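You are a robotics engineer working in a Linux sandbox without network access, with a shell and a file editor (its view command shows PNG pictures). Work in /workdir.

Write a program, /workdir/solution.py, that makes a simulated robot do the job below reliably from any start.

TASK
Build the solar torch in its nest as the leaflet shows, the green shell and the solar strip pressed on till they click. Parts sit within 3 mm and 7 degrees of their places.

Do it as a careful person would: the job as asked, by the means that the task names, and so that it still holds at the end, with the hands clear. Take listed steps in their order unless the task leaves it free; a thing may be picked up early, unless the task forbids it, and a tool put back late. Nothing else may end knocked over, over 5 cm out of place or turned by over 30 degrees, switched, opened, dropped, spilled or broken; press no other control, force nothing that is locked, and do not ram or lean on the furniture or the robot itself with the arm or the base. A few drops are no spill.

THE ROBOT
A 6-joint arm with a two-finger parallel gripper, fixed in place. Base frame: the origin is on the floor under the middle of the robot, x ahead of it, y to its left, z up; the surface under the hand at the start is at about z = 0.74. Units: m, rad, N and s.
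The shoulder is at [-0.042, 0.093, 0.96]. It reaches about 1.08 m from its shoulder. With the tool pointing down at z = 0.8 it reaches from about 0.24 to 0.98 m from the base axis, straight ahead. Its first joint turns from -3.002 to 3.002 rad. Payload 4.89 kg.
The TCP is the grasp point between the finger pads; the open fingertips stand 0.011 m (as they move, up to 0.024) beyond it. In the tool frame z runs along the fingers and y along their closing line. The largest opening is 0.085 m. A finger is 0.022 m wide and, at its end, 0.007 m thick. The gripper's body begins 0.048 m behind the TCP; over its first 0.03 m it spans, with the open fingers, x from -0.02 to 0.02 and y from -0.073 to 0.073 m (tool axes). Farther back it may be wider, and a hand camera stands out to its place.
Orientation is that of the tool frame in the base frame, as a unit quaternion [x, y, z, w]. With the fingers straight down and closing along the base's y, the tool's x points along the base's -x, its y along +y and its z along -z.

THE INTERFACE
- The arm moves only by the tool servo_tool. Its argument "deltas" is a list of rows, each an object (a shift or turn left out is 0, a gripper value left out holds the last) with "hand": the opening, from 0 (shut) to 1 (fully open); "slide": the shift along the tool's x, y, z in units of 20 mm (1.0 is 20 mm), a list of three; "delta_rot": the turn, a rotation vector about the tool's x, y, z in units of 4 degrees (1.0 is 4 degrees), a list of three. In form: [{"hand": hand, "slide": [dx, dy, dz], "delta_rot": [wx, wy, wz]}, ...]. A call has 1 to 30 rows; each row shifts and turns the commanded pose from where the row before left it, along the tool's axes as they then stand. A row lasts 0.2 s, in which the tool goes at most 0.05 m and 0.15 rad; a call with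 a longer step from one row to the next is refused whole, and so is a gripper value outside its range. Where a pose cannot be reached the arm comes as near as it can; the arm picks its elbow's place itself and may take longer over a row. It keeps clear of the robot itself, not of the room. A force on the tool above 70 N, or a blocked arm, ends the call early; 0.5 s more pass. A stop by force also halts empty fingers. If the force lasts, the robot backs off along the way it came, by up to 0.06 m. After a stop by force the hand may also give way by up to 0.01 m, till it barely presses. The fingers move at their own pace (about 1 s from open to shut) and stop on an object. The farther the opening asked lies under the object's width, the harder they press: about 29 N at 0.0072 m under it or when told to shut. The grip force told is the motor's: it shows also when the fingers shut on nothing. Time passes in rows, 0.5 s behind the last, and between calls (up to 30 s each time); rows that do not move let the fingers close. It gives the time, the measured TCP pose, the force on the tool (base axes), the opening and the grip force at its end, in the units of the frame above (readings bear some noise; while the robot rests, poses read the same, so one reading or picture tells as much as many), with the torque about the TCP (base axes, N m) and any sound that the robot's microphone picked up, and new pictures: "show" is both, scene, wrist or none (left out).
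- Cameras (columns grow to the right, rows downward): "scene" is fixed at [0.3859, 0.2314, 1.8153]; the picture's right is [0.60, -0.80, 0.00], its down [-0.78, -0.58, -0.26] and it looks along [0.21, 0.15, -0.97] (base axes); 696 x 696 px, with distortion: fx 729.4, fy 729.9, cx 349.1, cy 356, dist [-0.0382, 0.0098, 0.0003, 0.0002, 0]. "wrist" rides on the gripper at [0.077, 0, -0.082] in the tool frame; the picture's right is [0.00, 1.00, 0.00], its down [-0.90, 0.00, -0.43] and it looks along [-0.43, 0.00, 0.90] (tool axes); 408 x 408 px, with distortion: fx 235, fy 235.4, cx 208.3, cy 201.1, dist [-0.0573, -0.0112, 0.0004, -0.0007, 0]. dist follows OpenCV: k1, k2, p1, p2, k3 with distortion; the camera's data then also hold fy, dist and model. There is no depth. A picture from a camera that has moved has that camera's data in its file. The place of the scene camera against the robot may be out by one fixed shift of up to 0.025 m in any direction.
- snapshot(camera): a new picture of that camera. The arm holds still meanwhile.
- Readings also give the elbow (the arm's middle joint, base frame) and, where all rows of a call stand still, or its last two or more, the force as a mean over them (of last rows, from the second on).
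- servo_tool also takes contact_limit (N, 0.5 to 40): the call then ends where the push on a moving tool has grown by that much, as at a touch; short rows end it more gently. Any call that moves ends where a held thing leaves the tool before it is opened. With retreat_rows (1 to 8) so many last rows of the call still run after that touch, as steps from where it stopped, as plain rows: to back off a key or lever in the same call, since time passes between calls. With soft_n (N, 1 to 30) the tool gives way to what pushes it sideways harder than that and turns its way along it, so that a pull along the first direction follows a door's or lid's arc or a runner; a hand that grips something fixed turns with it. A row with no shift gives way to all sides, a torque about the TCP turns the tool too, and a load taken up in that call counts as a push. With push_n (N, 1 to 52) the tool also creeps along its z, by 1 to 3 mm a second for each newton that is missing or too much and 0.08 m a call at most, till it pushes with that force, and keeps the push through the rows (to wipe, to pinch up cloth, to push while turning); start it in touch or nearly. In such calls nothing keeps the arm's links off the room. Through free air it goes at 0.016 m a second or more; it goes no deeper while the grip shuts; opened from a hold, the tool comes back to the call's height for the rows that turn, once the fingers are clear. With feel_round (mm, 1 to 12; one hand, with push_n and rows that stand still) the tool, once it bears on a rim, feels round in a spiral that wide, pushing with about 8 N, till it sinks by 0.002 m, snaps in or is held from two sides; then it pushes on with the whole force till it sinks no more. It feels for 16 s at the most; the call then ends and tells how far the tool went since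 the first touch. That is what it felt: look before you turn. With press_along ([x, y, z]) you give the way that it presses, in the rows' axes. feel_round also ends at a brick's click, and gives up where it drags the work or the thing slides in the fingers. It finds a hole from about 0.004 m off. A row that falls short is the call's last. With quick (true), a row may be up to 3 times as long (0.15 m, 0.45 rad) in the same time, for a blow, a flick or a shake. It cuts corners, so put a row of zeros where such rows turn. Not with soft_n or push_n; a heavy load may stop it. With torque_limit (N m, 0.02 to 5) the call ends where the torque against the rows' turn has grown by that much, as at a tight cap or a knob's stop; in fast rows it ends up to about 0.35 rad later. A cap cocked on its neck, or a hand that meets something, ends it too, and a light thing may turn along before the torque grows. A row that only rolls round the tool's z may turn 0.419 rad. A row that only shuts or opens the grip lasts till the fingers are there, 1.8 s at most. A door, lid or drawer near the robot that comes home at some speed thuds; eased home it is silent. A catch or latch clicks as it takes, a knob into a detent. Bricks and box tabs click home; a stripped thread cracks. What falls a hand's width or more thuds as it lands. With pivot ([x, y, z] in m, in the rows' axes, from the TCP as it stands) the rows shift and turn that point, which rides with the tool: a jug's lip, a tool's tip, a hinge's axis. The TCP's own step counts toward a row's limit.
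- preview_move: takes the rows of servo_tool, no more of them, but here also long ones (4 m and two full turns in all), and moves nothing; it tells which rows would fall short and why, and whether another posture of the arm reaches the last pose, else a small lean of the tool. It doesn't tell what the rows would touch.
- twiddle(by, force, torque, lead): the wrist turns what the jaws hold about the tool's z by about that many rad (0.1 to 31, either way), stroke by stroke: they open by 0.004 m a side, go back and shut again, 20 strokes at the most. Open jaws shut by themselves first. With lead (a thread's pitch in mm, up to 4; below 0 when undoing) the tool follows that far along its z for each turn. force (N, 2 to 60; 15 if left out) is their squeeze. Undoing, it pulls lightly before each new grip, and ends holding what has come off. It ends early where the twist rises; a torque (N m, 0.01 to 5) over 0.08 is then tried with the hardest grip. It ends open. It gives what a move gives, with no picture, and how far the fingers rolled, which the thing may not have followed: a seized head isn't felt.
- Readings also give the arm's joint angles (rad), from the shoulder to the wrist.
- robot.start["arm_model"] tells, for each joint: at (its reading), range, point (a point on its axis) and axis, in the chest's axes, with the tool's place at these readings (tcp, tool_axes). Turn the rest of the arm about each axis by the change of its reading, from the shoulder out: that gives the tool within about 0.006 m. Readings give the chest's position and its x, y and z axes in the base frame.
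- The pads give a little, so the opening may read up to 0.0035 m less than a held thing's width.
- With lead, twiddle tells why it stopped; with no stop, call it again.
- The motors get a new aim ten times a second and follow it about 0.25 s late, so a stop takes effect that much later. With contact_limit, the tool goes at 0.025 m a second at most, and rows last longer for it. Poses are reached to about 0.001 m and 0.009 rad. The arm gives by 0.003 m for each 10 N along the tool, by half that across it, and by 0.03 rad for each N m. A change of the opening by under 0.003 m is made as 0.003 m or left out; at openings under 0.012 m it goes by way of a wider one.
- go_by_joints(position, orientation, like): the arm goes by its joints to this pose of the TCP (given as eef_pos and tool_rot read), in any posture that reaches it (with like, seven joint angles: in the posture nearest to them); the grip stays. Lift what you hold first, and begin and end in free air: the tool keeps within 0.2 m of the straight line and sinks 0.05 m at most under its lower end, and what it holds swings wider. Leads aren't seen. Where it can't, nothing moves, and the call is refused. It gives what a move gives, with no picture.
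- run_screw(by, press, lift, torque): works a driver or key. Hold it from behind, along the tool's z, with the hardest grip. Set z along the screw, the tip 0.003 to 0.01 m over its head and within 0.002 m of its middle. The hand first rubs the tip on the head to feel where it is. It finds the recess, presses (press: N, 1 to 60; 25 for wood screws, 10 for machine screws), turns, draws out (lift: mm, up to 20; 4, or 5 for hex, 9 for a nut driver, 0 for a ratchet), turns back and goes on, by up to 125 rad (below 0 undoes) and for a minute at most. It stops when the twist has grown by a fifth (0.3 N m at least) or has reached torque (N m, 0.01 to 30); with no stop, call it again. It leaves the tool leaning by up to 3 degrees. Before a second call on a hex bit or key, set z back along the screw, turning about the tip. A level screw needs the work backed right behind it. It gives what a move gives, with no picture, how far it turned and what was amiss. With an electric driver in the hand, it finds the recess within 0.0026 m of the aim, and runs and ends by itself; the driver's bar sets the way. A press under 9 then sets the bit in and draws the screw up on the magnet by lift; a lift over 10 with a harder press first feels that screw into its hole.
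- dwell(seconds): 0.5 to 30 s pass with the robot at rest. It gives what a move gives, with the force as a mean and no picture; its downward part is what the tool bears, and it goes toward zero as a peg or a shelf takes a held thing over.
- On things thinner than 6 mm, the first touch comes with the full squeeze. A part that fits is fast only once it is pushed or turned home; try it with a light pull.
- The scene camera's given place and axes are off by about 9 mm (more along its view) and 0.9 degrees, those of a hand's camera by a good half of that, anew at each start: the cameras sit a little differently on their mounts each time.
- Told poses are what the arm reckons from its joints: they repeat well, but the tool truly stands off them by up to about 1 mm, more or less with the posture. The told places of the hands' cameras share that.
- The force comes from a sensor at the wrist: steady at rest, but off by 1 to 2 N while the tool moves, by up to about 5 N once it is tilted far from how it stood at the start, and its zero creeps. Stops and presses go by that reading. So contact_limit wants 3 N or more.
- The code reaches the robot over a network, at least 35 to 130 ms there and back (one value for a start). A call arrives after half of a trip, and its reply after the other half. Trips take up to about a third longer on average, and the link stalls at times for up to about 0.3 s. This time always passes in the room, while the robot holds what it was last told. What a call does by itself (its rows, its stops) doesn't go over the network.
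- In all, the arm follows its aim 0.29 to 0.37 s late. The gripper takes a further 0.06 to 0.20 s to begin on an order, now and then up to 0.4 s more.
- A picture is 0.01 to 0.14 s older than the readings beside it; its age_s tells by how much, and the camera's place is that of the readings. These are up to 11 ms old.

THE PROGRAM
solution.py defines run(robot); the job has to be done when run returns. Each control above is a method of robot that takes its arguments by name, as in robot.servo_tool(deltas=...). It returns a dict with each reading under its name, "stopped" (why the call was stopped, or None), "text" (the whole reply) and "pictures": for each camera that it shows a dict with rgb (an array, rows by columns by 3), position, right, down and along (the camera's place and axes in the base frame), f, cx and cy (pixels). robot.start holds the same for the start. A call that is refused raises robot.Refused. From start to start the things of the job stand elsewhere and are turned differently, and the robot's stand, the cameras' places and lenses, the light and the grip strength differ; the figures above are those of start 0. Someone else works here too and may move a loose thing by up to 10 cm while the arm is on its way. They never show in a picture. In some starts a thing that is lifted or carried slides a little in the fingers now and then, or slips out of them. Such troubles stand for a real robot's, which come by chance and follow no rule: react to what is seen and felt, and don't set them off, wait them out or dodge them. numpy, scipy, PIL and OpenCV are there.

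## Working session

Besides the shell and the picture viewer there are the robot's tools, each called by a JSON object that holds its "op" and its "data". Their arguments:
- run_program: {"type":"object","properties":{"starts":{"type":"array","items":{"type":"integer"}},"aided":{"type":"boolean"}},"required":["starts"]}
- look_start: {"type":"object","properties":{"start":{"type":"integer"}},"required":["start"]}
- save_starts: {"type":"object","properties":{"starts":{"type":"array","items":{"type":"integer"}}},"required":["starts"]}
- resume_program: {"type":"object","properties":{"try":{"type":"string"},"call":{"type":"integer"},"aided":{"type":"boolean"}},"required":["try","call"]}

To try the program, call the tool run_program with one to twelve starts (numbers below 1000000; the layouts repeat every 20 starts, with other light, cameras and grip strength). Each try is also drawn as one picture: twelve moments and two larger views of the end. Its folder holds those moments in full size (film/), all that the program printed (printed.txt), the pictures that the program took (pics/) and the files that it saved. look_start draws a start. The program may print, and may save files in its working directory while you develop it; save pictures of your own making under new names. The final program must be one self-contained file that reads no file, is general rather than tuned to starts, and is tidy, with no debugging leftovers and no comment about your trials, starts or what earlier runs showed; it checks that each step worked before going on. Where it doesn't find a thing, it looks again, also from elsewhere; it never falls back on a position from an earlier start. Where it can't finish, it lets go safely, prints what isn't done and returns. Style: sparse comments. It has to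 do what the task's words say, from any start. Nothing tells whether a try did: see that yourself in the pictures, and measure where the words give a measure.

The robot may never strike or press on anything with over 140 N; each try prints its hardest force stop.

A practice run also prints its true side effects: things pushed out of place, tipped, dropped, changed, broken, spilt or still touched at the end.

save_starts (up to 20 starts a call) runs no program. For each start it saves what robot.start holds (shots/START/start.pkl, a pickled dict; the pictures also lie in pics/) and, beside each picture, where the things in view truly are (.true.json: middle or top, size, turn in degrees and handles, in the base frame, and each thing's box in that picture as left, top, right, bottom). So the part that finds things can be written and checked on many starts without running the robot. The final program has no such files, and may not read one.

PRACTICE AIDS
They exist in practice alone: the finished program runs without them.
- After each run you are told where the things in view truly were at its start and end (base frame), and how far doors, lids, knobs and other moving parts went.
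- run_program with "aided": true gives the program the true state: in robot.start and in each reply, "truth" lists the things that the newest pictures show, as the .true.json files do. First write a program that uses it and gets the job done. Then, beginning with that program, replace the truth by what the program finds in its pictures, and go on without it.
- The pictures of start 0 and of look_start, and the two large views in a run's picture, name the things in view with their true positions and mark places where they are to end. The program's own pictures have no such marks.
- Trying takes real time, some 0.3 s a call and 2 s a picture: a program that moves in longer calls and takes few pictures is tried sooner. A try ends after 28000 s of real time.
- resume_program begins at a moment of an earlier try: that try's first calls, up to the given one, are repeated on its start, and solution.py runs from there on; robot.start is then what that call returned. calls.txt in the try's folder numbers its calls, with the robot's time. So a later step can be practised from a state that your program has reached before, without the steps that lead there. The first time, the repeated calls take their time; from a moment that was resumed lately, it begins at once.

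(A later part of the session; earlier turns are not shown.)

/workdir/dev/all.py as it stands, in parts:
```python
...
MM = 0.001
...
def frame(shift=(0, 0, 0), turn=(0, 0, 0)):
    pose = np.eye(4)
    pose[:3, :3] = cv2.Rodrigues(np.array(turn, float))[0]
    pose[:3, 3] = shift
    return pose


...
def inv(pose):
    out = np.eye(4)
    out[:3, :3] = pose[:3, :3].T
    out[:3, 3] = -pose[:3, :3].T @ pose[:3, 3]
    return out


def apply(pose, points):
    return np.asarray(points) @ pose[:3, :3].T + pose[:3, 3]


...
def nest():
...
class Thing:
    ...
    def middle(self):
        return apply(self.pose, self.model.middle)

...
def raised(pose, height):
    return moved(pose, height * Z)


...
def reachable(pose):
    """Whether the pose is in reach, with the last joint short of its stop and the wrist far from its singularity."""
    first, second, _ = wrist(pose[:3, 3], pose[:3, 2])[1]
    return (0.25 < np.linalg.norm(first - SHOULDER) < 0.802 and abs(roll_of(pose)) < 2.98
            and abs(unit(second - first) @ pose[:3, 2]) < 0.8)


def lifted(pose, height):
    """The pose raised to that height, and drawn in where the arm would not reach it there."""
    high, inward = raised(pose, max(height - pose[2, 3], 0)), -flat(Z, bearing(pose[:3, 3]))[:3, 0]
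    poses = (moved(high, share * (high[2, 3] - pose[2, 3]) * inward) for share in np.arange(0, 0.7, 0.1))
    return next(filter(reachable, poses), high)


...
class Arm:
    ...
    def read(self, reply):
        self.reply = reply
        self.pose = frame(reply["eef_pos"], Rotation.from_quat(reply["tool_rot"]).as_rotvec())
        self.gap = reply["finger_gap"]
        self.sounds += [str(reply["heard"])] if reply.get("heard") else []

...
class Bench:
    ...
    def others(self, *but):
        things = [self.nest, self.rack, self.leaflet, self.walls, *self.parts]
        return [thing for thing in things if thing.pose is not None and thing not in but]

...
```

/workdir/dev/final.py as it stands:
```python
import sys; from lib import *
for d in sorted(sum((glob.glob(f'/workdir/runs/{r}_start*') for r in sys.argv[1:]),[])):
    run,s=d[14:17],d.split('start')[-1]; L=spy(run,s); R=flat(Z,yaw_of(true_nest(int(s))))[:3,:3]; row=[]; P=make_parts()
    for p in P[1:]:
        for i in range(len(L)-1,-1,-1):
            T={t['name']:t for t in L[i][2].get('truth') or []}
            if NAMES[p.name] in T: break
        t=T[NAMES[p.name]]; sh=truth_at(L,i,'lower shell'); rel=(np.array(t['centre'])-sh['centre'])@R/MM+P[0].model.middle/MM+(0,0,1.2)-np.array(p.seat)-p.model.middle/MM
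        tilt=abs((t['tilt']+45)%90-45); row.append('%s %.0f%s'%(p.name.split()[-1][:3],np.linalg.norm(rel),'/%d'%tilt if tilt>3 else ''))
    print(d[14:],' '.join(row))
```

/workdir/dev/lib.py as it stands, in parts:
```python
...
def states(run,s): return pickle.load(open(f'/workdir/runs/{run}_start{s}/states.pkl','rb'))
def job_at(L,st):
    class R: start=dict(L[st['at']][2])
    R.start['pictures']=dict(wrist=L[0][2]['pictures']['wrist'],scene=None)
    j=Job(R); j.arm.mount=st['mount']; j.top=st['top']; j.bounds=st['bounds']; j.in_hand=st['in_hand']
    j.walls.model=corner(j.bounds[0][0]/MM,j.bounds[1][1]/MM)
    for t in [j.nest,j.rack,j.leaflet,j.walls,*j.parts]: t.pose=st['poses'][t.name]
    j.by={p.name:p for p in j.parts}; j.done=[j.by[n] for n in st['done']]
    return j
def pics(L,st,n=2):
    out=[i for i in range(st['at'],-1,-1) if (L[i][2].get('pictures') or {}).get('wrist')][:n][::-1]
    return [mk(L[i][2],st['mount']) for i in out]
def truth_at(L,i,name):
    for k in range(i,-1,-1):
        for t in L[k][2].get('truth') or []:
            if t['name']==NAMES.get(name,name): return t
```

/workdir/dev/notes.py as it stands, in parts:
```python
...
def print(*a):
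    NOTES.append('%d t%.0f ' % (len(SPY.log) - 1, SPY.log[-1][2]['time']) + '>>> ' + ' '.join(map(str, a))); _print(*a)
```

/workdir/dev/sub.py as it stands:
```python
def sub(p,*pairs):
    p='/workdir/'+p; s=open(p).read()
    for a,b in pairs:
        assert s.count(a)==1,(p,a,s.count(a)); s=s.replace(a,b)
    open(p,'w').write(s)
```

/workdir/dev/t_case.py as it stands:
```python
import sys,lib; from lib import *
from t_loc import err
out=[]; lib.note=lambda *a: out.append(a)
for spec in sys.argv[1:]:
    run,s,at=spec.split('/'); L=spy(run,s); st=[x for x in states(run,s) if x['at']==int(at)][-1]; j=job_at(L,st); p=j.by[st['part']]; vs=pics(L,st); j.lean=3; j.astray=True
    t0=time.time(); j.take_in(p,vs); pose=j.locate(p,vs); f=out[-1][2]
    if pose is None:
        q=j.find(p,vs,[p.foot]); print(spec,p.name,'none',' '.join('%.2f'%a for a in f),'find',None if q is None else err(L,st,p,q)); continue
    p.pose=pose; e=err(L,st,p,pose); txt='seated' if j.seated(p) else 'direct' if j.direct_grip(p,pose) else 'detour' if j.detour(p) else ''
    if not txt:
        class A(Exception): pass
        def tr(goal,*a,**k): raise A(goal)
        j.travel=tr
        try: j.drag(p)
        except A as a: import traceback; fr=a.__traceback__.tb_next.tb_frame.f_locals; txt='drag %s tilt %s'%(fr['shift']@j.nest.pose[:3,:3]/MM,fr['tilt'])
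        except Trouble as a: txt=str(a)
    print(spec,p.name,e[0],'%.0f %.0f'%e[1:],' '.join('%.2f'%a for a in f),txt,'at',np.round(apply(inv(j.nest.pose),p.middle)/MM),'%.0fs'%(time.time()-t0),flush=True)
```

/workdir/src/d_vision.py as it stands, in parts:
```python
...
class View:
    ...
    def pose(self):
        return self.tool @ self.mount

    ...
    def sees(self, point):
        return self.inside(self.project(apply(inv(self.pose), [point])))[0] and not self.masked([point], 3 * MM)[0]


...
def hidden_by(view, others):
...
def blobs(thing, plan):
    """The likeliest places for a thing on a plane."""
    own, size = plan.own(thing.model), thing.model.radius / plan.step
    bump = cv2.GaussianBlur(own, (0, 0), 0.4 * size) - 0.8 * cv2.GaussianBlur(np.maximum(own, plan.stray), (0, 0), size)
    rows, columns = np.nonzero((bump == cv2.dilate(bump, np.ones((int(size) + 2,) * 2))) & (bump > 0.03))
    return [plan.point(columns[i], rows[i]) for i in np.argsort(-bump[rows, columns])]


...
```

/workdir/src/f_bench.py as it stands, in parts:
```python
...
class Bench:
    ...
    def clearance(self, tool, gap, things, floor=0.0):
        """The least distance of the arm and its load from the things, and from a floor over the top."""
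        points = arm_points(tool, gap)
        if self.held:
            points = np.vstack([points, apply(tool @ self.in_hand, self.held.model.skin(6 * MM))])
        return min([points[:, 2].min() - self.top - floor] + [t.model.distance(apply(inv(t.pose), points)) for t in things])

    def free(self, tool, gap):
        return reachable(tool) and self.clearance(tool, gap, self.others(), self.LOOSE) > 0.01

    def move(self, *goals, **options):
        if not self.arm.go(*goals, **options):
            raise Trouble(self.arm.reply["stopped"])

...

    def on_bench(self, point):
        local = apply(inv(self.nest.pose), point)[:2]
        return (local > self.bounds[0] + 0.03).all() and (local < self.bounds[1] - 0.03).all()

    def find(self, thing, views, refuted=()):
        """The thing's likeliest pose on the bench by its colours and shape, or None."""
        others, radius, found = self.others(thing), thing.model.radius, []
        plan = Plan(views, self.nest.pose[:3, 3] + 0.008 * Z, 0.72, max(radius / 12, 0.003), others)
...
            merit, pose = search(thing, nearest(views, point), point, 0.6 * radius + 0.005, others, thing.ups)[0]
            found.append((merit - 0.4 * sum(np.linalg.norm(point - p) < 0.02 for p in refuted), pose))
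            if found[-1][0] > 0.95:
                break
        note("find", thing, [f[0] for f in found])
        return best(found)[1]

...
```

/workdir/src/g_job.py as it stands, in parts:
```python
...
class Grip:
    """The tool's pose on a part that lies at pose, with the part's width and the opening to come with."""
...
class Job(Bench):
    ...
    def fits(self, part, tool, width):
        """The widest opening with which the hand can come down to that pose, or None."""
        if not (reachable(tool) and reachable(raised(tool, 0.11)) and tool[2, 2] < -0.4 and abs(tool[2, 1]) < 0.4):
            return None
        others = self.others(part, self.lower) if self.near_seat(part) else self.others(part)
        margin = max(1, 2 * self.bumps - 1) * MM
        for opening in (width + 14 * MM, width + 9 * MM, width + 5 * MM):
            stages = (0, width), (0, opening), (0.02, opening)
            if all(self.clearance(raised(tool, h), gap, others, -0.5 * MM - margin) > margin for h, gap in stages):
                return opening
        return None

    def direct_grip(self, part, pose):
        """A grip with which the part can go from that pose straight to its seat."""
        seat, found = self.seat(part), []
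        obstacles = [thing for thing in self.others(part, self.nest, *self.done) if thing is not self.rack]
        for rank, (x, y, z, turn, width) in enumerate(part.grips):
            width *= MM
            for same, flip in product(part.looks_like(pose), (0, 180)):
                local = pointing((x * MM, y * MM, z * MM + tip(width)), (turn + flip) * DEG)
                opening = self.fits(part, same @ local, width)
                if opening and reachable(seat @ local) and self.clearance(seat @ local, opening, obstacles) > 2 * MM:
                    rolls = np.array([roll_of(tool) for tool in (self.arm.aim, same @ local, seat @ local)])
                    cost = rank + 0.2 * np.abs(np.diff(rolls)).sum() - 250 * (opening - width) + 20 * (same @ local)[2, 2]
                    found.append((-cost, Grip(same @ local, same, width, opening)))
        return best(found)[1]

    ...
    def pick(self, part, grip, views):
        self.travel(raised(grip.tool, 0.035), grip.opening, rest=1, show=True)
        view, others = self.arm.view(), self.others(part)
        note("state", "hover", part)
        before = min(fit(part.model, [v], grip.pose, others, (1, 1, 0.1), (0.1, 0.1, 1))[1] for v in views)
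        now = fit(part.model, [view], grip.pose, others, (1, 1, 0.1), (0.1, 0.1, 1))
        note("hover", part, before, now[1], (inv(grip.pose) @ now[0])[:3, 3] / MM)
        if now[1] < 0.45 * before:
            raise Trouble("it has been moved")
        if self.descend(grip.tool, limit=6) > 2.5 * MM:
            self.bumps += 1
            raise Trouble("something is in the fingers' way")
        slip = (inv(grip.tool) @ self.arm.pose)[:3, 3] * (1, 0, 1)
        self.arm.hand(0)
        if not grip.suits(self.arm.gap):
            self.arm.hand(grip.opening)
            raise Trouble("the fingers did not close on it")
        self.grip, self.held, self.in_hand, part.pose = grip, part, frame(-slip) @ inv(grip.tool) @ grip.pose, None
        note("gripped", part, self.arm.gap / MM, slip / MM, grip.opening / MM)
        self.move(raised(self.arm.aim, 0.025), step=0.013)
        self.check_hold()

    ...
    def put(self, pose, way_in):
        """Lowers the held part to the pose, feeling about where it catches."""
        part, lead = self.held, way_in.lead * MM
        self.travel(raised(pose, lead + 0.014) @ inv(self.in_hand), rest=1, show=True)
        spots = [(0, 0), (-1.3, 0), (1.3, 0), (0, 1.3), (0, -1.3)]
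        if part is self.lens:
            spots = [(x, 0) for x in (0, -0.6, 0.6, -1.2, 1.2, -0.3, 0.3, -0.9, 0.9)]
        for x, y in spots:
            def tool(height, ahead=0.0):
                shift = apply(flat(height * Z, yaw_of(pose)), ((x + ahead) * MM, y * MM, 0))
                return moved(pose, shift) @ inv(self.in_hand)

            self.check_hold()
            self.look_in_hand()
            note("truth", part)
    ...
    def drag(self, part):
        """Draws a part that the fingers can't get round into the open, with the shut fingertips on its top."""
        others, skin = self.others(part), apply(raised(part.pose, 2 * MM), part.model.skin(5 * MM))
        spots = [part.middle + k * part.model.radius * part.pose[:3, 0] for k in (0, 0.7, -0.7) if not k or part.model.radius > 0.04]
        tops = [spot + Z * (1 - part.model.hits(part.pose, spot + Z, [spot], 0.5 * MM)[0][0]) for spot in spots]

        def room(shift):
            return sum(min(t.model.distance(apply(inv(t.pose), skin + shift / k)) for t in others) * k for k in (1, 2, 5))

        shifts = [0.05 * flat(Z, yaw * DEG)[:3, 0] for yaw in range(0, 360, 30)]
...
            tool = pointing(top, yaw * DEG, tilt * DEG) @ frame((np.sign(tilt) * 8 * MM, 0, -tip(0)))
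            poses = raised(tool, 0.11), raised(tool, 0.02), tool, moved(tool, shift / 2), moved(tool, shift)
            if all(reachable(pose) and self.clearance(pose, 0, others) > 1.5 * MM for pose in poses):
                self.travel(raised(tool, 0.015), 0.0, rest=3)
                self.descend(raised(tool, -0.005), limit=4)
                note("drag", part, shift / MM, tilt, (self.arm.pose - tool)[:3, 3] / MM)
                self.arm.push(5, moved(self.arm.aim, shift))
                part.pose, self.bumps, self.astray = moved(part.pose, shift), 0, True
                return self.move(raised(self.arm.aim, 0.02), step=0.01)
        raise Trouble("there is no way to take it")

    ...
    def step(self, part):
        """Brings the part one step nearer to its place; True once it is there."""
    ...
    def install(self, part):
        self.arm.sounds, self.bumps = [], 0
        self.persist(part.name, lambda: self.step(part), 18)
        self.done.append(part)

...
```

```bash
cd /workdir/dev; export OMP_NUM_THREADS=1 OPENBLAS_NUM_THREADS=1; python3 final.py 031 | cut -c1-220; for s in 114 116; do echo == $s; grep -E "lens" ../runs/031_start$s/notes.txt | grep -v -E "in hand|truth lens err.*tilt [0-2]/9[01]|slid" | cut -c1-150 | sed -n 4,75p; done; grep -E "switch" ../runs/031_start123/notes.txt | cut -c1-150 | head -14
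```

```text
031_start112 blo 1 bat 0 boa 1 swi 1 cup 1 len 1 she 1 str 2
031_start113 blo 1 bat 0 boa 1 swi 1 cup 0 len 1 she 1 str 2
031_start114 blo 1 bat 0 boa 1 swi 1 cup 1 len 2 she 2 str 3
031_start115 blo 1 bat 0 boa 1 swi 1 cup 2 len 2 she 1 str 2
031_start116 blo 1 bat 1 boa 1 swi 1 cup 1 len 1 she 1 str 2
031_start117 blo 1 bat 1 boa 1 swi 1 cup 1 len 1 she 1 str 2
031_start118 blo 1 bat 0 boa 1 swi 1 cup 2 len 1 she 1 str 3
031_start119 blo 1 bat 1 boa 1 swi 1 cup 2 len 2 she 1 str 3
031_start120 blo 3 bat 2 boa 1 swi 1 cup 1 len 1 she 1 str 3
031_start121 blo 1 bat 0 boa 1 swi 1 cup 1 len 2 she 1 str 2
031_start122 blo 1 bat 1 boa 1 swi 1 cup 0 len 1 she 0 str 2
031_start123 blo 1 bat 0 boa 0 swi 1 cup 0 len 1 she 1 str 2
== 114
132 t407 gripped lens 2.40 [0.125 0.00 -0.01] 16.30
135 t411 >>> lens: INJECT lens left the tool
142 t433 locate lens [0.236 0.194 0.195 0.291 0.289 0.286 0.286 0.65 0.88 0.88 0.88 0.88]
142 t433 truth lens err [0.265 0.338 0.211] yaw 174 tilt 78/17
142 t433 off seat lens [38.46 -38.62 -31.92] [0. -74.07 -5.03]
145 t474 drag lens [-0. -50.00 0.00] 0 [-0.01 0.62 0.224]
150 t487 locate lens [0.528 0.92]
150 t487 truth lens err [-0.57 0.479 0.047] yaw 121 tilt 76/14
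150 t487 off seat lens [39.31 -58.99 -33.97] [0.00 -79.01 -21.82]
150 t487 detour lens [0.621 0.15 -0.76] 0.045 [0.008 0. -1.00]
152 t524 hover lens 0.81 0.606 [0.053 0.309 0.073]
154 t528 gripped lens 44.90 [-0.58 0.00 -0.57] 59.00
156 t532 >>> lens: stopped in row 11: the held thing left the tool; the commanded pose is now the measured one
161 t545 locate lens [0.047]
161 t545 >>> not there lens
163 t570 locate lens [0.092 0.09 0.087]
163 t570 >>> not there lens
163 t570 find lens [0.099] err [17.47 595.21 -0.14] yaw -107 tilt 90/0
165 t597 locate lens [0.003 0.004 0.022 0.012 0.008 0.006 0.006]
165 t597 >>> not there lens
172 t643 find lens [1.24] err [0.768 0.09 -0.14] yaw 32 tilt 90/0
175 t657 locate lens [0.92]
175 t657 truth lens err [0.118 0.34 0.389] yaw -79 tilt 90/0
175 t657 off seat lens [-648.14 -129.60 -46.64] [-0. 89.82 5.70]
175 t657 detour lens [-0.53 -0.30 -0.78] 0.045 [0.008 0. -1.00]
175 t657 >>> lens: there is no free way
178 t677 locate lens [0.92]
178 t677 truth lens err [0.072 0.274 0.339] yaw -86 tilt 90/0
178 t677 off seat lens [-648.21 -129.63 -46.69] [0.00 -89.77 -5.88]
178 t677 detour lens [-0.53 -0.30 -0.78] 0.045 [0.008 0. -1.00]
178 t677 >>> lens: there is no free way
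181 t697 locate lens [0.93]
181 t697 truth lens err [0.19 0.459 0.552] yaw -88 tilt 90/0
181 t697 off seat lens [-647.99 -129.67 -46.48] [0. 89.80 5.83]
181 t697 detour lens [-0.53 -0.30 -0.78] 0.045 [0.008 0. -1.00]
181 t697 >>> lens: there is no free way
184 t717 locate lens [0.92]
184 t717 truth lens err [0.14 0.522 0.402] yaw -72 tilt 90/0
184 t717 off seat lens [-648.02 -129.44 -46.62] [0.00 -89.75 -5.71]
184 t717 detour lens [-0.53 -0.30 -0.78] 0.045 [0.008 0. -1.00]
184 t717 >>> lens: there is no free way
187 t736 locate lens [0.92]
187 t736 truth lens err [0.225 0.384 0.796] yaw -71 tilt 90/0
187 t736 off seat lens [-648.06 -129.62 -46.23] [0. -89.76 -5.70]
187 t736 detour lens [-0.53 -0.30 -0.78] 0.045 [0.008 0. -1.00]
187 t736 >>> lens: there is no free way
190 t756 locate lens [0.91]
190 t756 truth lens err [0.015 0.326 0.518] yaw -89 tilt 90/0
190 t756 off seat lens [-648.19 -129.59 -46.51] [0.00 89.75 5.67]
190 t756 detour lens [-0.61 0.003 -0.78] 0.045 [0.008 0. -1.00]
192 t772 hover lens 0.744 0.648 [-0.00 -0.19 -0.03]
194 t777 gripped lens 44.90 [0.328 -0.00 0.11] 59.00
197 t788 truth lens err [-0.22 0.135 -1.23] yaw 91 tilt 180/90
199 t790 down lens [0 0] 0.336 -2.50 [0.354 -0.06 -0.09] True
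204 t802 locate lens [0.744 0.82]
204 t802 truth lens err [-0.61 -0.20 3.40] yaw 75 tilt 175/98
204 t802 off seat lens [101.77 -43.51 -7.07] [0. 4.69 -1.44]
206 t807 hover lens 0.653 0.519 [-0.88 0.015 -0.07]
208 t811 gripped lens 2.40 [-0.32 -0.00 0.168] 16.30
209 t812 >>> lens: stopped in row 2: the held thing left the tool; the commanded pose is now the measured one
214 t824 locate lens [0.746 0.745 0.741 0.736]
214 t824 truth lens err [0.176 0.197 0.321] yaw 75 tilt 9/98
214 t824 off seat lens [102.58 -42.95 -10.12] [0. 7.44 -0.48]
216 t848 hover lens 0.609 0.90 [-0.15 -0.01 -0.02]
218 t852 gripped lens 2.40 [-0.47 -0.00 0.362] 16.30
220 t856 truth lens err [-0.34 -0.24 -3.03] yaw 90 tilt 3/90
222 t859 down lens [0 0] 6.18 6.05 [0.365 -0.17 -6.17] False
229 t882 locate lens [0.644 0.649 0.332]
229 t882 truth lens err [0.354 0.468 -0.24] yaw 94 tilt 3/88
229 t882 off seat lens [-0.57 0.088 0.00] [0. -1.07 -0.45]
== 116
120 t385 gripped lens 2.30 [0.251 -0.00 0.426] 16.30
123 t389 >>> lens: INJECT lens left the tool
128 t402 locate lens [0.205 0.15 0.143 0.383 0.376 0.375 0.37 0.584 0.92 0.92 0.92 0.92]
128 t402 truth lens err [0.287 0.203 0.559] yaw -121 tilt 90/0
128 t402 off seat lens [48.14 -28.38 -27.44] [0. -89.30 5.57]
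128 t402 detour lens [0.345 0.618 -0.70] 0.045 [0.003 0. -1.00]
130 t437 hover lens 0.84 0.703 [-0.02 -0.08 0.192]
133 t443 >>> lens: the fingers did not close on it
137 t454 locate lens [0.98 0.273]
137 t454 truth lens err [0.074 0.158 -0.53] yaw -172 tilt 74/18
137 t454 off seat lens [37.48 -30.37 -29.46] [0. -73.95 2.38]
137 t454 detour lens [-0.00 -0.52 -0.85] 0.051 [0.003 0. 1.00]
139 t475 hover lens 0.85 0.00 [0.00 0.00 0.00]
139 t475 >>> lens: it has been moved
143 t486 locate lens [0.637 0.92 0.92 0.92 0.92]
143 t486 truth lens err [-0.19 0.174 0.128] yaw -170 tilt 78/18
143 t486 off seat lens [37.76 -30.36 -28.80] [0. -71.52 3.14]
146 t516 drag lens [43.30 25.00 0.00] 0 [-0.11 -0.03 0.484]
151 t528 locate lens [0.655 0.95 0.95 0.95 0.95]
151 t528 truth lens err [-0.24 0.489 0.328] yaw -163 tilt 79/13
151 t528 off seat lens [45.73 2.41 -32.19] [0. -77.61 4.19]
154 t565 drag lens [43.30 25.00 0.00] 0 [0.257 -0.88 1.33]
159 t579 locate lens [0.95 0.95 0.95 0.95]
159 t579 truth lens err [-0.15 0.169 -0.71] yaw -165 tilt 89/11
159 t579 off seat lens [52.06 27.35 -34.44] [0. -80.21 1.56]
159 t579 detour lens [0.239 -0.44 -0.87] 0.045 [0.003 0. 1.00]
161 t615 hover lens 0.86 0.563 [-0.04 0.301 -0.25]
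163 t620 gripped lens 44.90 [-0.17 0.00 0.054] 59.00
168 t632 down lens [0 0] 11.39 -2.50 [9.05 -0.62 -6.94] True
171 t636 down lens [-0.6 0] 11.85 -2.50 [9.17 -0.26 -7.51] True
172 t638 truth lens err [-1.89 -0.28 2.54] yaw -76 tilt 0/93
174 t640 down lens [0.6 0] 12.04 -2.50 [9.33 0.23 -7.62] True
175 t642 truth lens err [-2.51 -0.27 2.95] yaw -76 tilt 2/93
177 t644 down lens [-1.20 0] 13.27 -2.50 [10.60 0.374 -7.99] True
178 t646 truth lens err [-2.93 0.079 3.60] yaw -66 tilt 0/94
180 t648 down lens [1.20 0] 12.79 -2.50 [10.65 -0.54 -7.10] True
181 t650 truth lens err [-2.88 0.324 3.27] yaw -62 tilt 1/95
183 t653 down lens [-0.3 0] 12.85 -2.50 [10.38 0.663 -7.57] True
184 t654 truth lens err [-3.70 -0.16 3.00] yaw -69 tilt 1/94
186 t657 down lens [0.3 0] 13.00 -2.50 [10.43 -0.39 -7.77] True
187 t658 truth lens err [-3.89 -0.06 3.29] yaw -61 tilt 0/96
189 t661 down lens [-0.90 0] 13.41 -2.50 [11.27 -0.46 -7.29] True
190 t662 truth lens err [-4.41 -0.06 3.18] yaw -59 tilt 0/96
192 t665 down lens [0.90 0] 13.24 -2.50 [10.92 0.316 -7.49] True
193 t666 >>> lens: it does not go in
202 t687 locate lens [0.98]
202 t687 truth lens err [0.199 0.783 -0.00] yaw -136 tilt 90/180
202 t687 off seat lens [-96.09 -138.82 -30.96] [0. 89.57 -4.11]
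202 t687 detour lens [-0.53 0.309 -0.78] 0.045 [0.003 0. 1.00]
205 t707 hover lens 0.81 0.659 [0.026 -0.29 -0.40]
207 t712 gripped lens 44.90 [-0.29 -0.00 0.309] 59.00
210 t722 truth lens err [1.37 0.034 0.83] yaw -92 tilt 3/91
212 t724 down lens [0 0] 10.69 -2.50 [8.93 0.102 -5.89] True
213 t725 >>> lens: stopped in row 2: the held thing left the tool; the commanded pose is now the measured one
218 t737 locate lens [0.002 -0.00 -0.01 -0.04]
218 t737 >>> not there lens
220 t764 locate lens [0.99]
220 t764 truth lens err [-0.28 0.287 0.087] yaw 5 tilt 90/180
220 t764 off seat lens [17.91 -95.61 -32.70] [0. 89.41 -4.19]
220 t764 detour lens [-0.53 -0.31 -0.78] 0.045 [0.003 0. -1.00]
222 t783 hover lens 0.82 0.643 [0.018 0.086 0.624]
224 t788 gripped lens 44.90 [0.163 -0.00 -0.18] 59.00
225 t789 >>> lens: stopped in row 2: the held thing left the tool; the commanded pose is now the measured one
230 t803 locate lens [1.04]
230 t803 truth lens err [0.409 -0.05 0.378] yaw 104 tilt 90/180
230 t803 off seat lens [36.68 -106.48 -31.83] [-0. -89.91 3.72]
230 t803 detour lens [-0.53 -0.30 -0.78] 0.045 [0.003 0. -1.00]
233 t826 hover lens 0.85 0.618 [-0.01 -0.23 -0.03]
235 t830 gripped lens 44.90 [0.616 -0.00 0.087] 59.00
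237 t837 >>> lens: stopped in row 26: the held thing left the tool; the commanded pose is now the measured one
242 t850 locate lens [0.356 0.96 0.96 0.96 0.96]
242 t850 truth lens err [-0.00 -0.56 0.536] yaw -69 tilt 91/180
12 t52 find switch [0.84 -0.66 0.008 0.037 0.09] err [0.134 -0.47 -0.20] yaw -178 tilt 0/0
74 t254 locate switch [0.642 0.477 0.295]
74 t254 truth switch err [0.562 -0.37 -0.44] yaw -180 tilt 0/0
74 t254 off seat switch [-324.32 158.97 -33.47] [-2.06 1.35 66.66]
76 t261 hover switch 0.454 0.539 [0.213 -0.06 -0.]
79 t266 >>> switch: the fingers did not close on it
83 t276 locate switch [0.00 0.00 0.00]
83 t276 >>> not there switch
83 t276 find switch [0.444 -0.02] err [-0.53 -1.36 -0.22] yaw 177 tilt 0/0
85 t288 locate switch [0.621 0.439 0.258]
85 t288 truth switch err [-0.07 -0.72 -0.31] yaw 180 tilt 0/0
85 t288 off seat switch [-320.77 255.59 -37.33] [-2.09 1.38 67.37]
87 t294 hover switch 0.446 0.511 [0.54 -0.16 0.002]
89 t298 gripped switch 11.80 [-0.25 0.00 0.045] 26.00
```

```bash
cd /workdir/dev; export OMP_NUM_THREADS=1 OPENBLAS_NUM_THREADS=1; cat > t_hov.py <<'E'
import sys,re; from lib import *
n=0;hid=0
for d in sorted(sum((glob.glob(f'/workdir/runs/{r}_start*') for r in sys.argv[1:]),[])):
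    run=d.split('/')[-1][:3]; s=int(d.split('start')[-1]); L=spy(run,s); N=open(d+'/notes.txt').read().splitlines()
    for st in states(run,s):
        if st['tag']!='hover': continue
        j=job_at(L,st); p=j.by[st['part']]; v=pics(L,st,1)[0]; h=hidden_by(v,j.others(p))(p.middle[None])[0]; se=v.sees(p.middle)
        line=[x for x in N if x.startswith(f"{st['at']} ") and 'hover' in x][0]; mv=any(x.startswith(f"{st['at']} ") and 'been moved' in x for x in N); n+=1
        t=truth_at(L,st['at'],p.name)
        if h or not se or mv: print(run,s,line[:50],'hidden',h,'sees',se,'MOVED' if mv else '','%.0f'%(np.linalg.norm(p.middle-t['centre'])/MM))
print(n)
E
python3 t_hov.py 030 031; grep -E "strip" ../runs/031_start122/notes.txt | cut -c1-150 | sed -n 6,40p
```

```text
030 100 158 t580 hover lens 0.413 0.164 [0.004 -0.31 -0.17 hidden False sees True MOVED 4
030 108 147 t534 hover circuit board 0.713 0.005 [0. 0.036 hidden False sees True MOVED 80
031 112 30 t137 hover pin block 0.752 0.004 [-0.00 -0. -0. hidden False sees True MOVED 68
031 115 189 t677 hover lens 0.84 0.71 [0.036 0.087 0.084] hidden True sees True  1
031 116 139 t475 hover lens 0.85 0.00 [0.00 0.00 0.00] hidden True sees True MOVED 1
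350
227 t692 >>> solar strip: INJECT solar strip left the tool
232 t705 locate solar strip [-0.05 -0.05 -0.05 -0.05]
232 t705 >>> not there solar strip
234 t742 locate solar strip [0.246]
234 t742 >>> not there solar strip
236 t779 locate solar strip []
236 t779 >>> not there solar strip
238 t817 locate solar strip [0.00 0.125 0.049 -0.00 -0.01 -0.01]
238 t817 >>> not there solar strip
238 t817 find solar strip [1.42] err [0.299 0.128 0.87] yaw 180 tilt 0/0
240 t855 locate solar strip [1.05 0.55 0.091]
240 t855 truth solar strip err [-0.07 0.134 1.08] yaw 180 tilt 0/0
240 t855 off seat solar strip [57.54 -85.65 -60.85] [3.01 0.176 -6.19]
242 t862 hover solar strip 0.88 0.92 [-0.28 0.239 -0.00]
245 t869 >>> solar strip: the fingers did not close on it
249 t880 locate solar strip [1.04 0.519 0.159]
249 t880 truth solar strip err [-0.08 0.024 -0.19] yaw -180 tilt 1/0
249 t880 off seat solar strip [57.57 -85.53 -61.12] [3.06 0.82 -6.53]
251 t887 hover solar strip 0.88 0.90 [0.654 0.082 0.003]
254 t893 >>> solar strip: the fingers did not close on it
258 t903 locate solar strip [1.05 0.527]
258 t903 truth solar strip err [0.135 0.138 -0.12] yaw -180 tilt 0/0
258 t903 off seat solar strip [58.30 -79.62 -60.74] [3.04 0.631 -6.59]
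260 t911 hover solar strip 0.86 0.93 [-0.20 0.219 0.002]
263 t917 >>> solar strip: the fingers did not close on it
267 t928 locate solar strip [1.05 0.532 0.004]
267 t928 truth solar strip err [0.581 0.049 0.077] yaw -180 tilt 0/0
267 t928 off seat solar strip [57.90 -84.48 -60.80] [3.15 0.645 -7.35]
269 t935 hover solar strip 0.90 0.90 [0.606 0.382 -0.00]
272 t941 >>> solar strip: the fingers did not close on it
276 t952 locate solar strip [1.04 0.519 0.22]
276 t952 truth solar strip err [0.026 -0.2 -0.13] yaw -180 tilt 0/0
276 t952 off seat solar strip [58.47 -82.30 -60.89] [3.04 0.489 -7.22]
278 t959 hover solar strip 0.88 0.92 [-0.41 0.172 0.003]
280 t963 gripped solar strip 24.80 [-0.46 -0.00 0.211] 39.00
```

```bash
cd /workdir/dev; export OMP_NUM_THREADS=1 OPENBLAS_NUM_THREADS=1; cp -r ../src /tmp/src_031; python3 - <<'E'
import sys; sys.path.insert(0,'/workdir/dev')
from sub import sub
sub('src/f_bench.py',
("""    def on_bench(self, point):
        local = apply(inv(self.nest.pose), point)[:2]
        return (local > self.bounds[0] + 0.03).all() and (local < self.bounds[1] - 0.03).all()
""","""    def on_bench(self, point, margin=0.0):
        local = apply(inv(self.nest.pose), point)[:2]
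        return (local > self.bounds[0] + margin).all() and (local < self.bounds[1] - margin).all()
"""),
("""        for point in [p - 0.008 * Z for p in blobs(thing, plan) if self.on_bench(p)][:16]:
""","""        points = [point - 0.008 * Z for point in blobs(thing, plan) if self.on_bench(point)]
        for point in sorted(points, key=lambda p: not self.on_bench(p, 0.03))[:20]:
"""),
("""    def move(self, *goals, **options):
""","""    def open_above(self, tool, gap):
        return any(self.free(lifted(tool, self.top + height), gap) for height in np.arange(0.08, 0.4, 0.02))

    def move(self, *goals, **options):
"""))
sub('src/g_job.py',
("""for h, gap in stages):
                return opening
""","""for h, gap in stages):
                if self.open_above(tool, opening):
                    return opening
"""),
("""self.clearance(pose, 0, others) > 1.5 * MM for pose in poses):""","""self.clearance(pose, 0, others) > 1.5 * MM for pose in poses) and self.open_above(tool, 0):"""),
("""                    found.append((-cost, Grip(same @ local, same, width, opening)))
""","""                    # The thin strip is only caught by fingertips that bear on what it lies on.
                    sink = frame((z + 1) * MM * Z * (part is self.strip))
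                    found.append((-cost, Grip(same @ local @ sink, same, width, opening)))
"""),
("        if now[1] < 0.45 * before:","        if now[1] < 0.45 * before and not hidden_by(view, others)(part.middle[None])[0]:"),
("(0, -0.6, 0.6, -1.2, 1.2, -0.3, 0.3, -0.9, 0.9)","(0, -0.6, 0.6, -1.2, 1.2)"),
("self.step(part), 18)","self.step(part), 24)"))
E
python3 t_case.py 031/114/175 031/122/240 028/80/201; python3 t_plan.py 1 2>&1 | tail -12
```

```text
031/114/175 lens [0.12 0.34 0.39] -79 0 0.92 detour at [-567. -142.   -0.] 14s
031/122/240 solar strip [-0.07  0.13  1.08] -0 0 1.05 0.55 0.09 direct at [ 46. -89.   2.] 3s
028/80/201 solar strip [ 1.05 -0.25  0.78] -0 2 0.61 0.93 0.93 0.93 0.93 direct at [-5.  4. 61.] 51s
```

```bash
cd /workdir/dev; cat t_plan.py; sed -n '/def fits/,/def room/p;/def drag/,/def press/p' ../src/g_job.py
```

```text
import sys,lib; from lib import *
L=spy('015',5); S=states('015',5); rng=np.random.default_rng(int(sys.argv[1]))
for name in sys.argv[2:]:
    st=[s for s in S if s['part']==name and s['tag']=='inspect'][0]
    for up in make_parts()[[p.name for p in make_parts()].index(name)].ups:
        j=job_at(L,st); p=j.by[name]; t0=time.time()
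        p.pose=p.resting(up,rng.uniform(0,6.3),apply(j.nest.pose,(rng.uniform(-.1,.15),-.1,0))); txt=[]
        for k in range(5):
            g=j.direct_grip(p,p.pose)
            if g: txt.append('direct(tilt %.0f)'%np.degrees(np.arccos(-g.tool[2,2]))); break
            plan=j.detour(p)
            if not plan: txt.append('none'); break
            g,p.pose=plan
            txt.append('w%.0f tilt %.0f>%.0f up%s z%.0f'%(g.width/MM,np.degrees(np.arccos(-g.tool[2,2])),np.degrees(np.arccos(-g.at(p.pose)[2,2])),p.pose[2,:3].round(1),(p.foot[2]-j.top)/MM))
            if p.foot[2]<j.top+.002: u=max(p.ups,key=lambda u:unit(np.array(u))@p.pose[2,:3]); p.pose=p.resting(u,yaw_of(p.pose),p.foot) if unit(np.array(u))@p.pose[2,:3]<.99 else p.pose
        print(name,np.round(up,2),' | '.join(txt),'%.0fs'%(time.time()-t0),flush=True)
    def fits(self, part, tool, width):
        """The widest opening with which the hand can come down to that pose, or None."""
        if not (reachable(tool) and reachable(raised(tool, 0.11)) and tool[2, 2] < -0.4 and abs(tool[2, 1]) < 0.4):
            return None
        others = self.others(part, self.lower) if self.near_seat(part) else self.others(part)
        margin = max(1, 2 * self.bumps - 1) * MM
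        for opening in (width + 14 * MM, width + 9 * MM, width + 5 * MM):
            stages = (0, width), (0, opening), (0.02, opening)
            if all(self.clearance(raised(tool, h), gap, others, -0.5 * MM - margin) > margin for h, gap in stages):
                if self.open_above(tool, opening):
                    return opening
        return None

    def direct_grip(self, part, pose):
        """A grip with which the part can go from that pose straight to its seat."""
        seat, found = self.seat(part), []
        obstacles = [thing for thing in self.others(part, self.nest, *self.done) if thing is not self.rack]
        for rank, (x, y, z, turn, width) in enumerate(part.grips):
            width *= MM
            for same, flip in product(part.looks_like(pose), (0, 180)):
                local = pointing((x * MM, y * MM, z * MM + tip(width)), (turn + flip) * DEG)
                opening = self.fits(part, same @ local, width)
                if opening and reachable(seat @ local) and self.clearance(seat @ local, opening, obstacles) > 2 * MM:
                    rolls = np.array([roll_of(tool) for tool in (self.arm.aim, same @ local, seat @ local)])
                    cost = rank + 0.2 * np.abs(np.diff(rolls)).sum() - 250 * (opening - width) + 20 * (same @ local)[2, 2]
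                    # The thin strip is only caught by fingertips that bear on what it lies on.
                    sink = frame((z + 1) * MM * Z * (part is self.strip))
                    found.append((-cost, Grip(same @ local @ sink, same, width, opening)))
        return best(found)[1]

    def room(self, part, point):
    def drag(self, part):
        """Draws a part that the fingers can't get round into the open, with the shut fingertips on its top."""
        others, skin = self.others(part), apply(raised(part.pose, 2 * MM), part.model.skin(5 * MM))
        spots = [part.middle + k * part.model.radius * part.pose[:3, 0] for k in (0, 0.7, -0.7) if not k or part.model.radius > 0.04]
        tops = [spot + Z * (1 - part.model.hits(part.pose, spot + Z, [spot], 0.5 * MM)[0][0]) for spot in spots]

        def room(shift):
            return sum(min(t.model.distance(apply(inv(t.pose), skin + shift / k)) for t in others) * k for k in (1, 2, 5))

        shifts = [0.05 * flat(Z, yaw * DEG)[:3, 0] for yaw in range(0, 360, 30)]
        shifts = sorted((shift for shift in shifts if self.on_bench(part.middle + 3 * shift)), key=room, reverse=True)
        for top, shift, tilt, yaw in product(tops, shifts[:4], (0, 15, -15, 30, -30), range(0, 360, 15)):
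            tool = pointing(top, yaw * DEG, tilt * DEG) @ frame((np.sign(tilt) * 8 * MM, 0, -tip(0)))
            poses = raised(tool, 0.11), raised(tool, 0.02), tool, moved(tool, shift / 2), moved(tool, shift)
            if all(reachable(pose) and self.clearance(pose, 0, others) > 1.5 * MM for pose in poses) and self.open_above(tool, 0):
                self.travel(raised(tool, 0.015), 0.0, rest=3)
                self.descend(raised(tool, -0.005), limit=4)
                note("drag", part, shift / MM, tilt, (self.arm.pose - tool)[:3, 3] / MM)
                self.arm.push(5, moved(self.arm.aim, shift))
                part.pose, self.bumps, self.astray = moved(part.pose, shift), 0, True
                return self.move(raised(self.arm.aim, 0.02), step=0.01)
        raise Trouble("there is no way to take it")

    def press(self, part):
```

```bash
cd /workdir/dev; export OMP_NUM_THREADS=1 OPENBLAS_NUM_THREADS=1; python3 - <<'E'
import sys; sys.path.insert(0,'/workdir/dev')
from sub import sub
sub('src/g_job.py',
("""            if all(self.clearance(raised(tool, h), gap, others, -0.5 * MM - margin) > margin for h, gap in stages):
                if self.open_above(tool, opening):
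                    return opening
""","""            clear = all(self.clearance(raised(tool, h), gap, others, -0.5 * MM - margin) > margin for h, gap in stages)
            if clear and self.open_above(tool, opening):
                return opening
"""),
("""        spots = [part.middle + k * part.model.radius * part.pose[:3, 0] for k in (0, 0.7, -0.7) if not k or part.model.radius > 0.04]
""","""        shares = (0, 0.7, -0.7) if part.model.radius > 0.04 else (0,)
        spots = [part.middle + share * part.model.radius * part.pose[:3, 0] for share in shares]
"""),
("""            if all(reachable(pose) and self.clearance(pose, 0, others) > 1.5 * MM for pose in poses) and self.open_above(tool, 0):
""","""            if all(reachable(p) and self.clearance(p, 0, others) > 1.5 * MM for p in poses) and self.open_above(tool, 0):
"""))
E
(python3 t_plan.py 1 "pin block" "battery" "switch" "lens" > /tmp/p0.txt & python3 t_plan.py 1 "circuit board" "lamp cup" "green shell" "solar strip" > /tmp/p1.txt; wait); cat /tmp/p0.txt /tmp/p1.txt | cut -c1-200
./build_inject.sh '["lower shell","pin block","battery","circuit board","switch","lamp cup","lens","green shell","solar strip"]' 4
```

```text
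pin block [0. 0. 1.] direct(tilt 0) 0s
pin block [-1. -0. -0.] w26 tilt 45>45 up[0. 0. 1.] z-0 | direct(tilt 0) 3s
pin block [0. 1. 0.] w19 tilt 45>47 up[0. 0. 1.] z-0 | direct(tilt 0) 2s
pin block [-0. -1. -0.] w19 tilt 45>47 up[0. 0. 1.] z-0 | direct(tilt 0) 2s
pin block [1. 0. 0.] w26 tilt 45>45 up[0. 0. 1.] z-0 | direct(tilt 0) 3s
pin block [-0. -0. -1.] w26 tilt 45>45 up[-1.  0.  0.] z-0 | w26 tilt 45>45 up[0. 0. 1.] z-0 | direct(tilt 0) 3s
pin block [ 1.    0.   -0.78] w26 tilt 0>38 up[1. 0. 0.] z-0 | w26 tilt 45>45 up[0. 0. 1.] z-0 | direct(tilt 0) 4s
battery [0. 0. 1.] direct(tilt 0) 0s
battery [0. 1. 0.] w45 tilt 45>45 up[0. 0. 1.] z-0 | direct(tilt 0) 2s
battery [-0. -1. -0.] w45 tilt 45>45 up[0. 0. 1.] z-0 | direct(tilt 0) 2s
battery [-0. -0. -1.] w45 tilt 45>45 up[0. 1. 0.] z-0 | w45 tilt 45>45 up[0. 0. 1.] z-0 | direct(tilt 0) 4s
battery [1. 0. 0.] w26 tilt 45>45 up[0. 0. 1.] z-0 | direct(tilt 0) 3s
battery [-1. -0. -0.] w26 tilt 45>45 up[0. 0. 1.] z-0 | direct(tilt 0) 3s
switch [0. 0. 1.] direct(tilt 0) 0s
switch [0. 1. 0.] w14 tilt 45>45 up[ 0.  0. -1.] z-0 | w12 tilt 45>45 up[1. 0. 0.] z-0 | w12 tilt 45>45 up[0. 0. 1.] z-0 | direct(tilt 0) 16s
switch [1. 0. 0.] w12 tilt 45>45 up[ 0.  0. -1.] z-0 | w12 tilt 45>45 up[1. 0. 0.] z-0 | w12 tilt 45>45 up[0. 0. 1.] z-0 | direct(tilt 0) 17s
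switch [-0. -0. -1.] w12 tilt 45>45 up[1. 0. 0.] z-0 | w12 tilt 45>45 up[0. 0. 1.] z-0 | direct(tilt 0) 12s
lens [1. 0. 0.] w45 tilt 45>45 up[ 0. -0.  1.] z7 | direct(tilt 0) 13s
circuit board [0. 0. 1.] direct(tilt 0) 0s
circuit board [ 1.   0.  -0.5] w26 tilt 38>50 up[0.5 0.  0.9] z-0 | direct(tilt 0) 2s
circuit board [-1.   0.  -0.5] w26 tilt 38>50 up[-0.5  0.   0.9] z-0 | direct(tilt 0) 2s
circuit board [ 0.   -1.   -0.55] w27 tilt 45>45 up[ 0.  -0.5  0.9] z-0 | direct(tilt 0) 1s
circuit board [-0. -0. -1.] w26 tilt 15>48 up[ 0.9  0.  -0.4] z-0 | w26 tilt 38>50 up[0.5 0.  0.9] z-0 | direct(tilt 0) 5s
circuit board [ 0.    1.   -0.65] w27 tilt 15>42 up[ 0.  0. -1.] z-0 | w26 tilt 15>48 up[ 0.9  0.  -0.4] z-0 | w26 tilt 38>50 up[0.5 0.  0.9] z-0 | direct(tilt 0) 7s
lamp cup [0.57 0.   1.  ] direct(tilt 30) 0s
lamp cup [-1. -0. -0.] w16 tilt 45>45 up[ 0. -0.  1.] z8 | direct(tilt 0) 27s
lamp cup [1. 0. 0.] w45 tilt 45>45 up[ 0. -0.  1.] z8 | direct(tilt 0) 19s
green shell [0. 0. 1.] direct(tilt 0) 0s
green shell [ 0.08  0.   -1.  ] w42 tilt 38>64 up[1.  0.  0.3] z-0 | direct(tilt 0) 7s
solar strip [0. 0. 1.] direct(tilt 0) 0s
solar strip [-0. -0. -1.] w25 tilt 45>62 up[1.  0.  0.3] z-0 | direct(tilt 0) 6s
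solar strip [0. 1. 0.] none 0s
```

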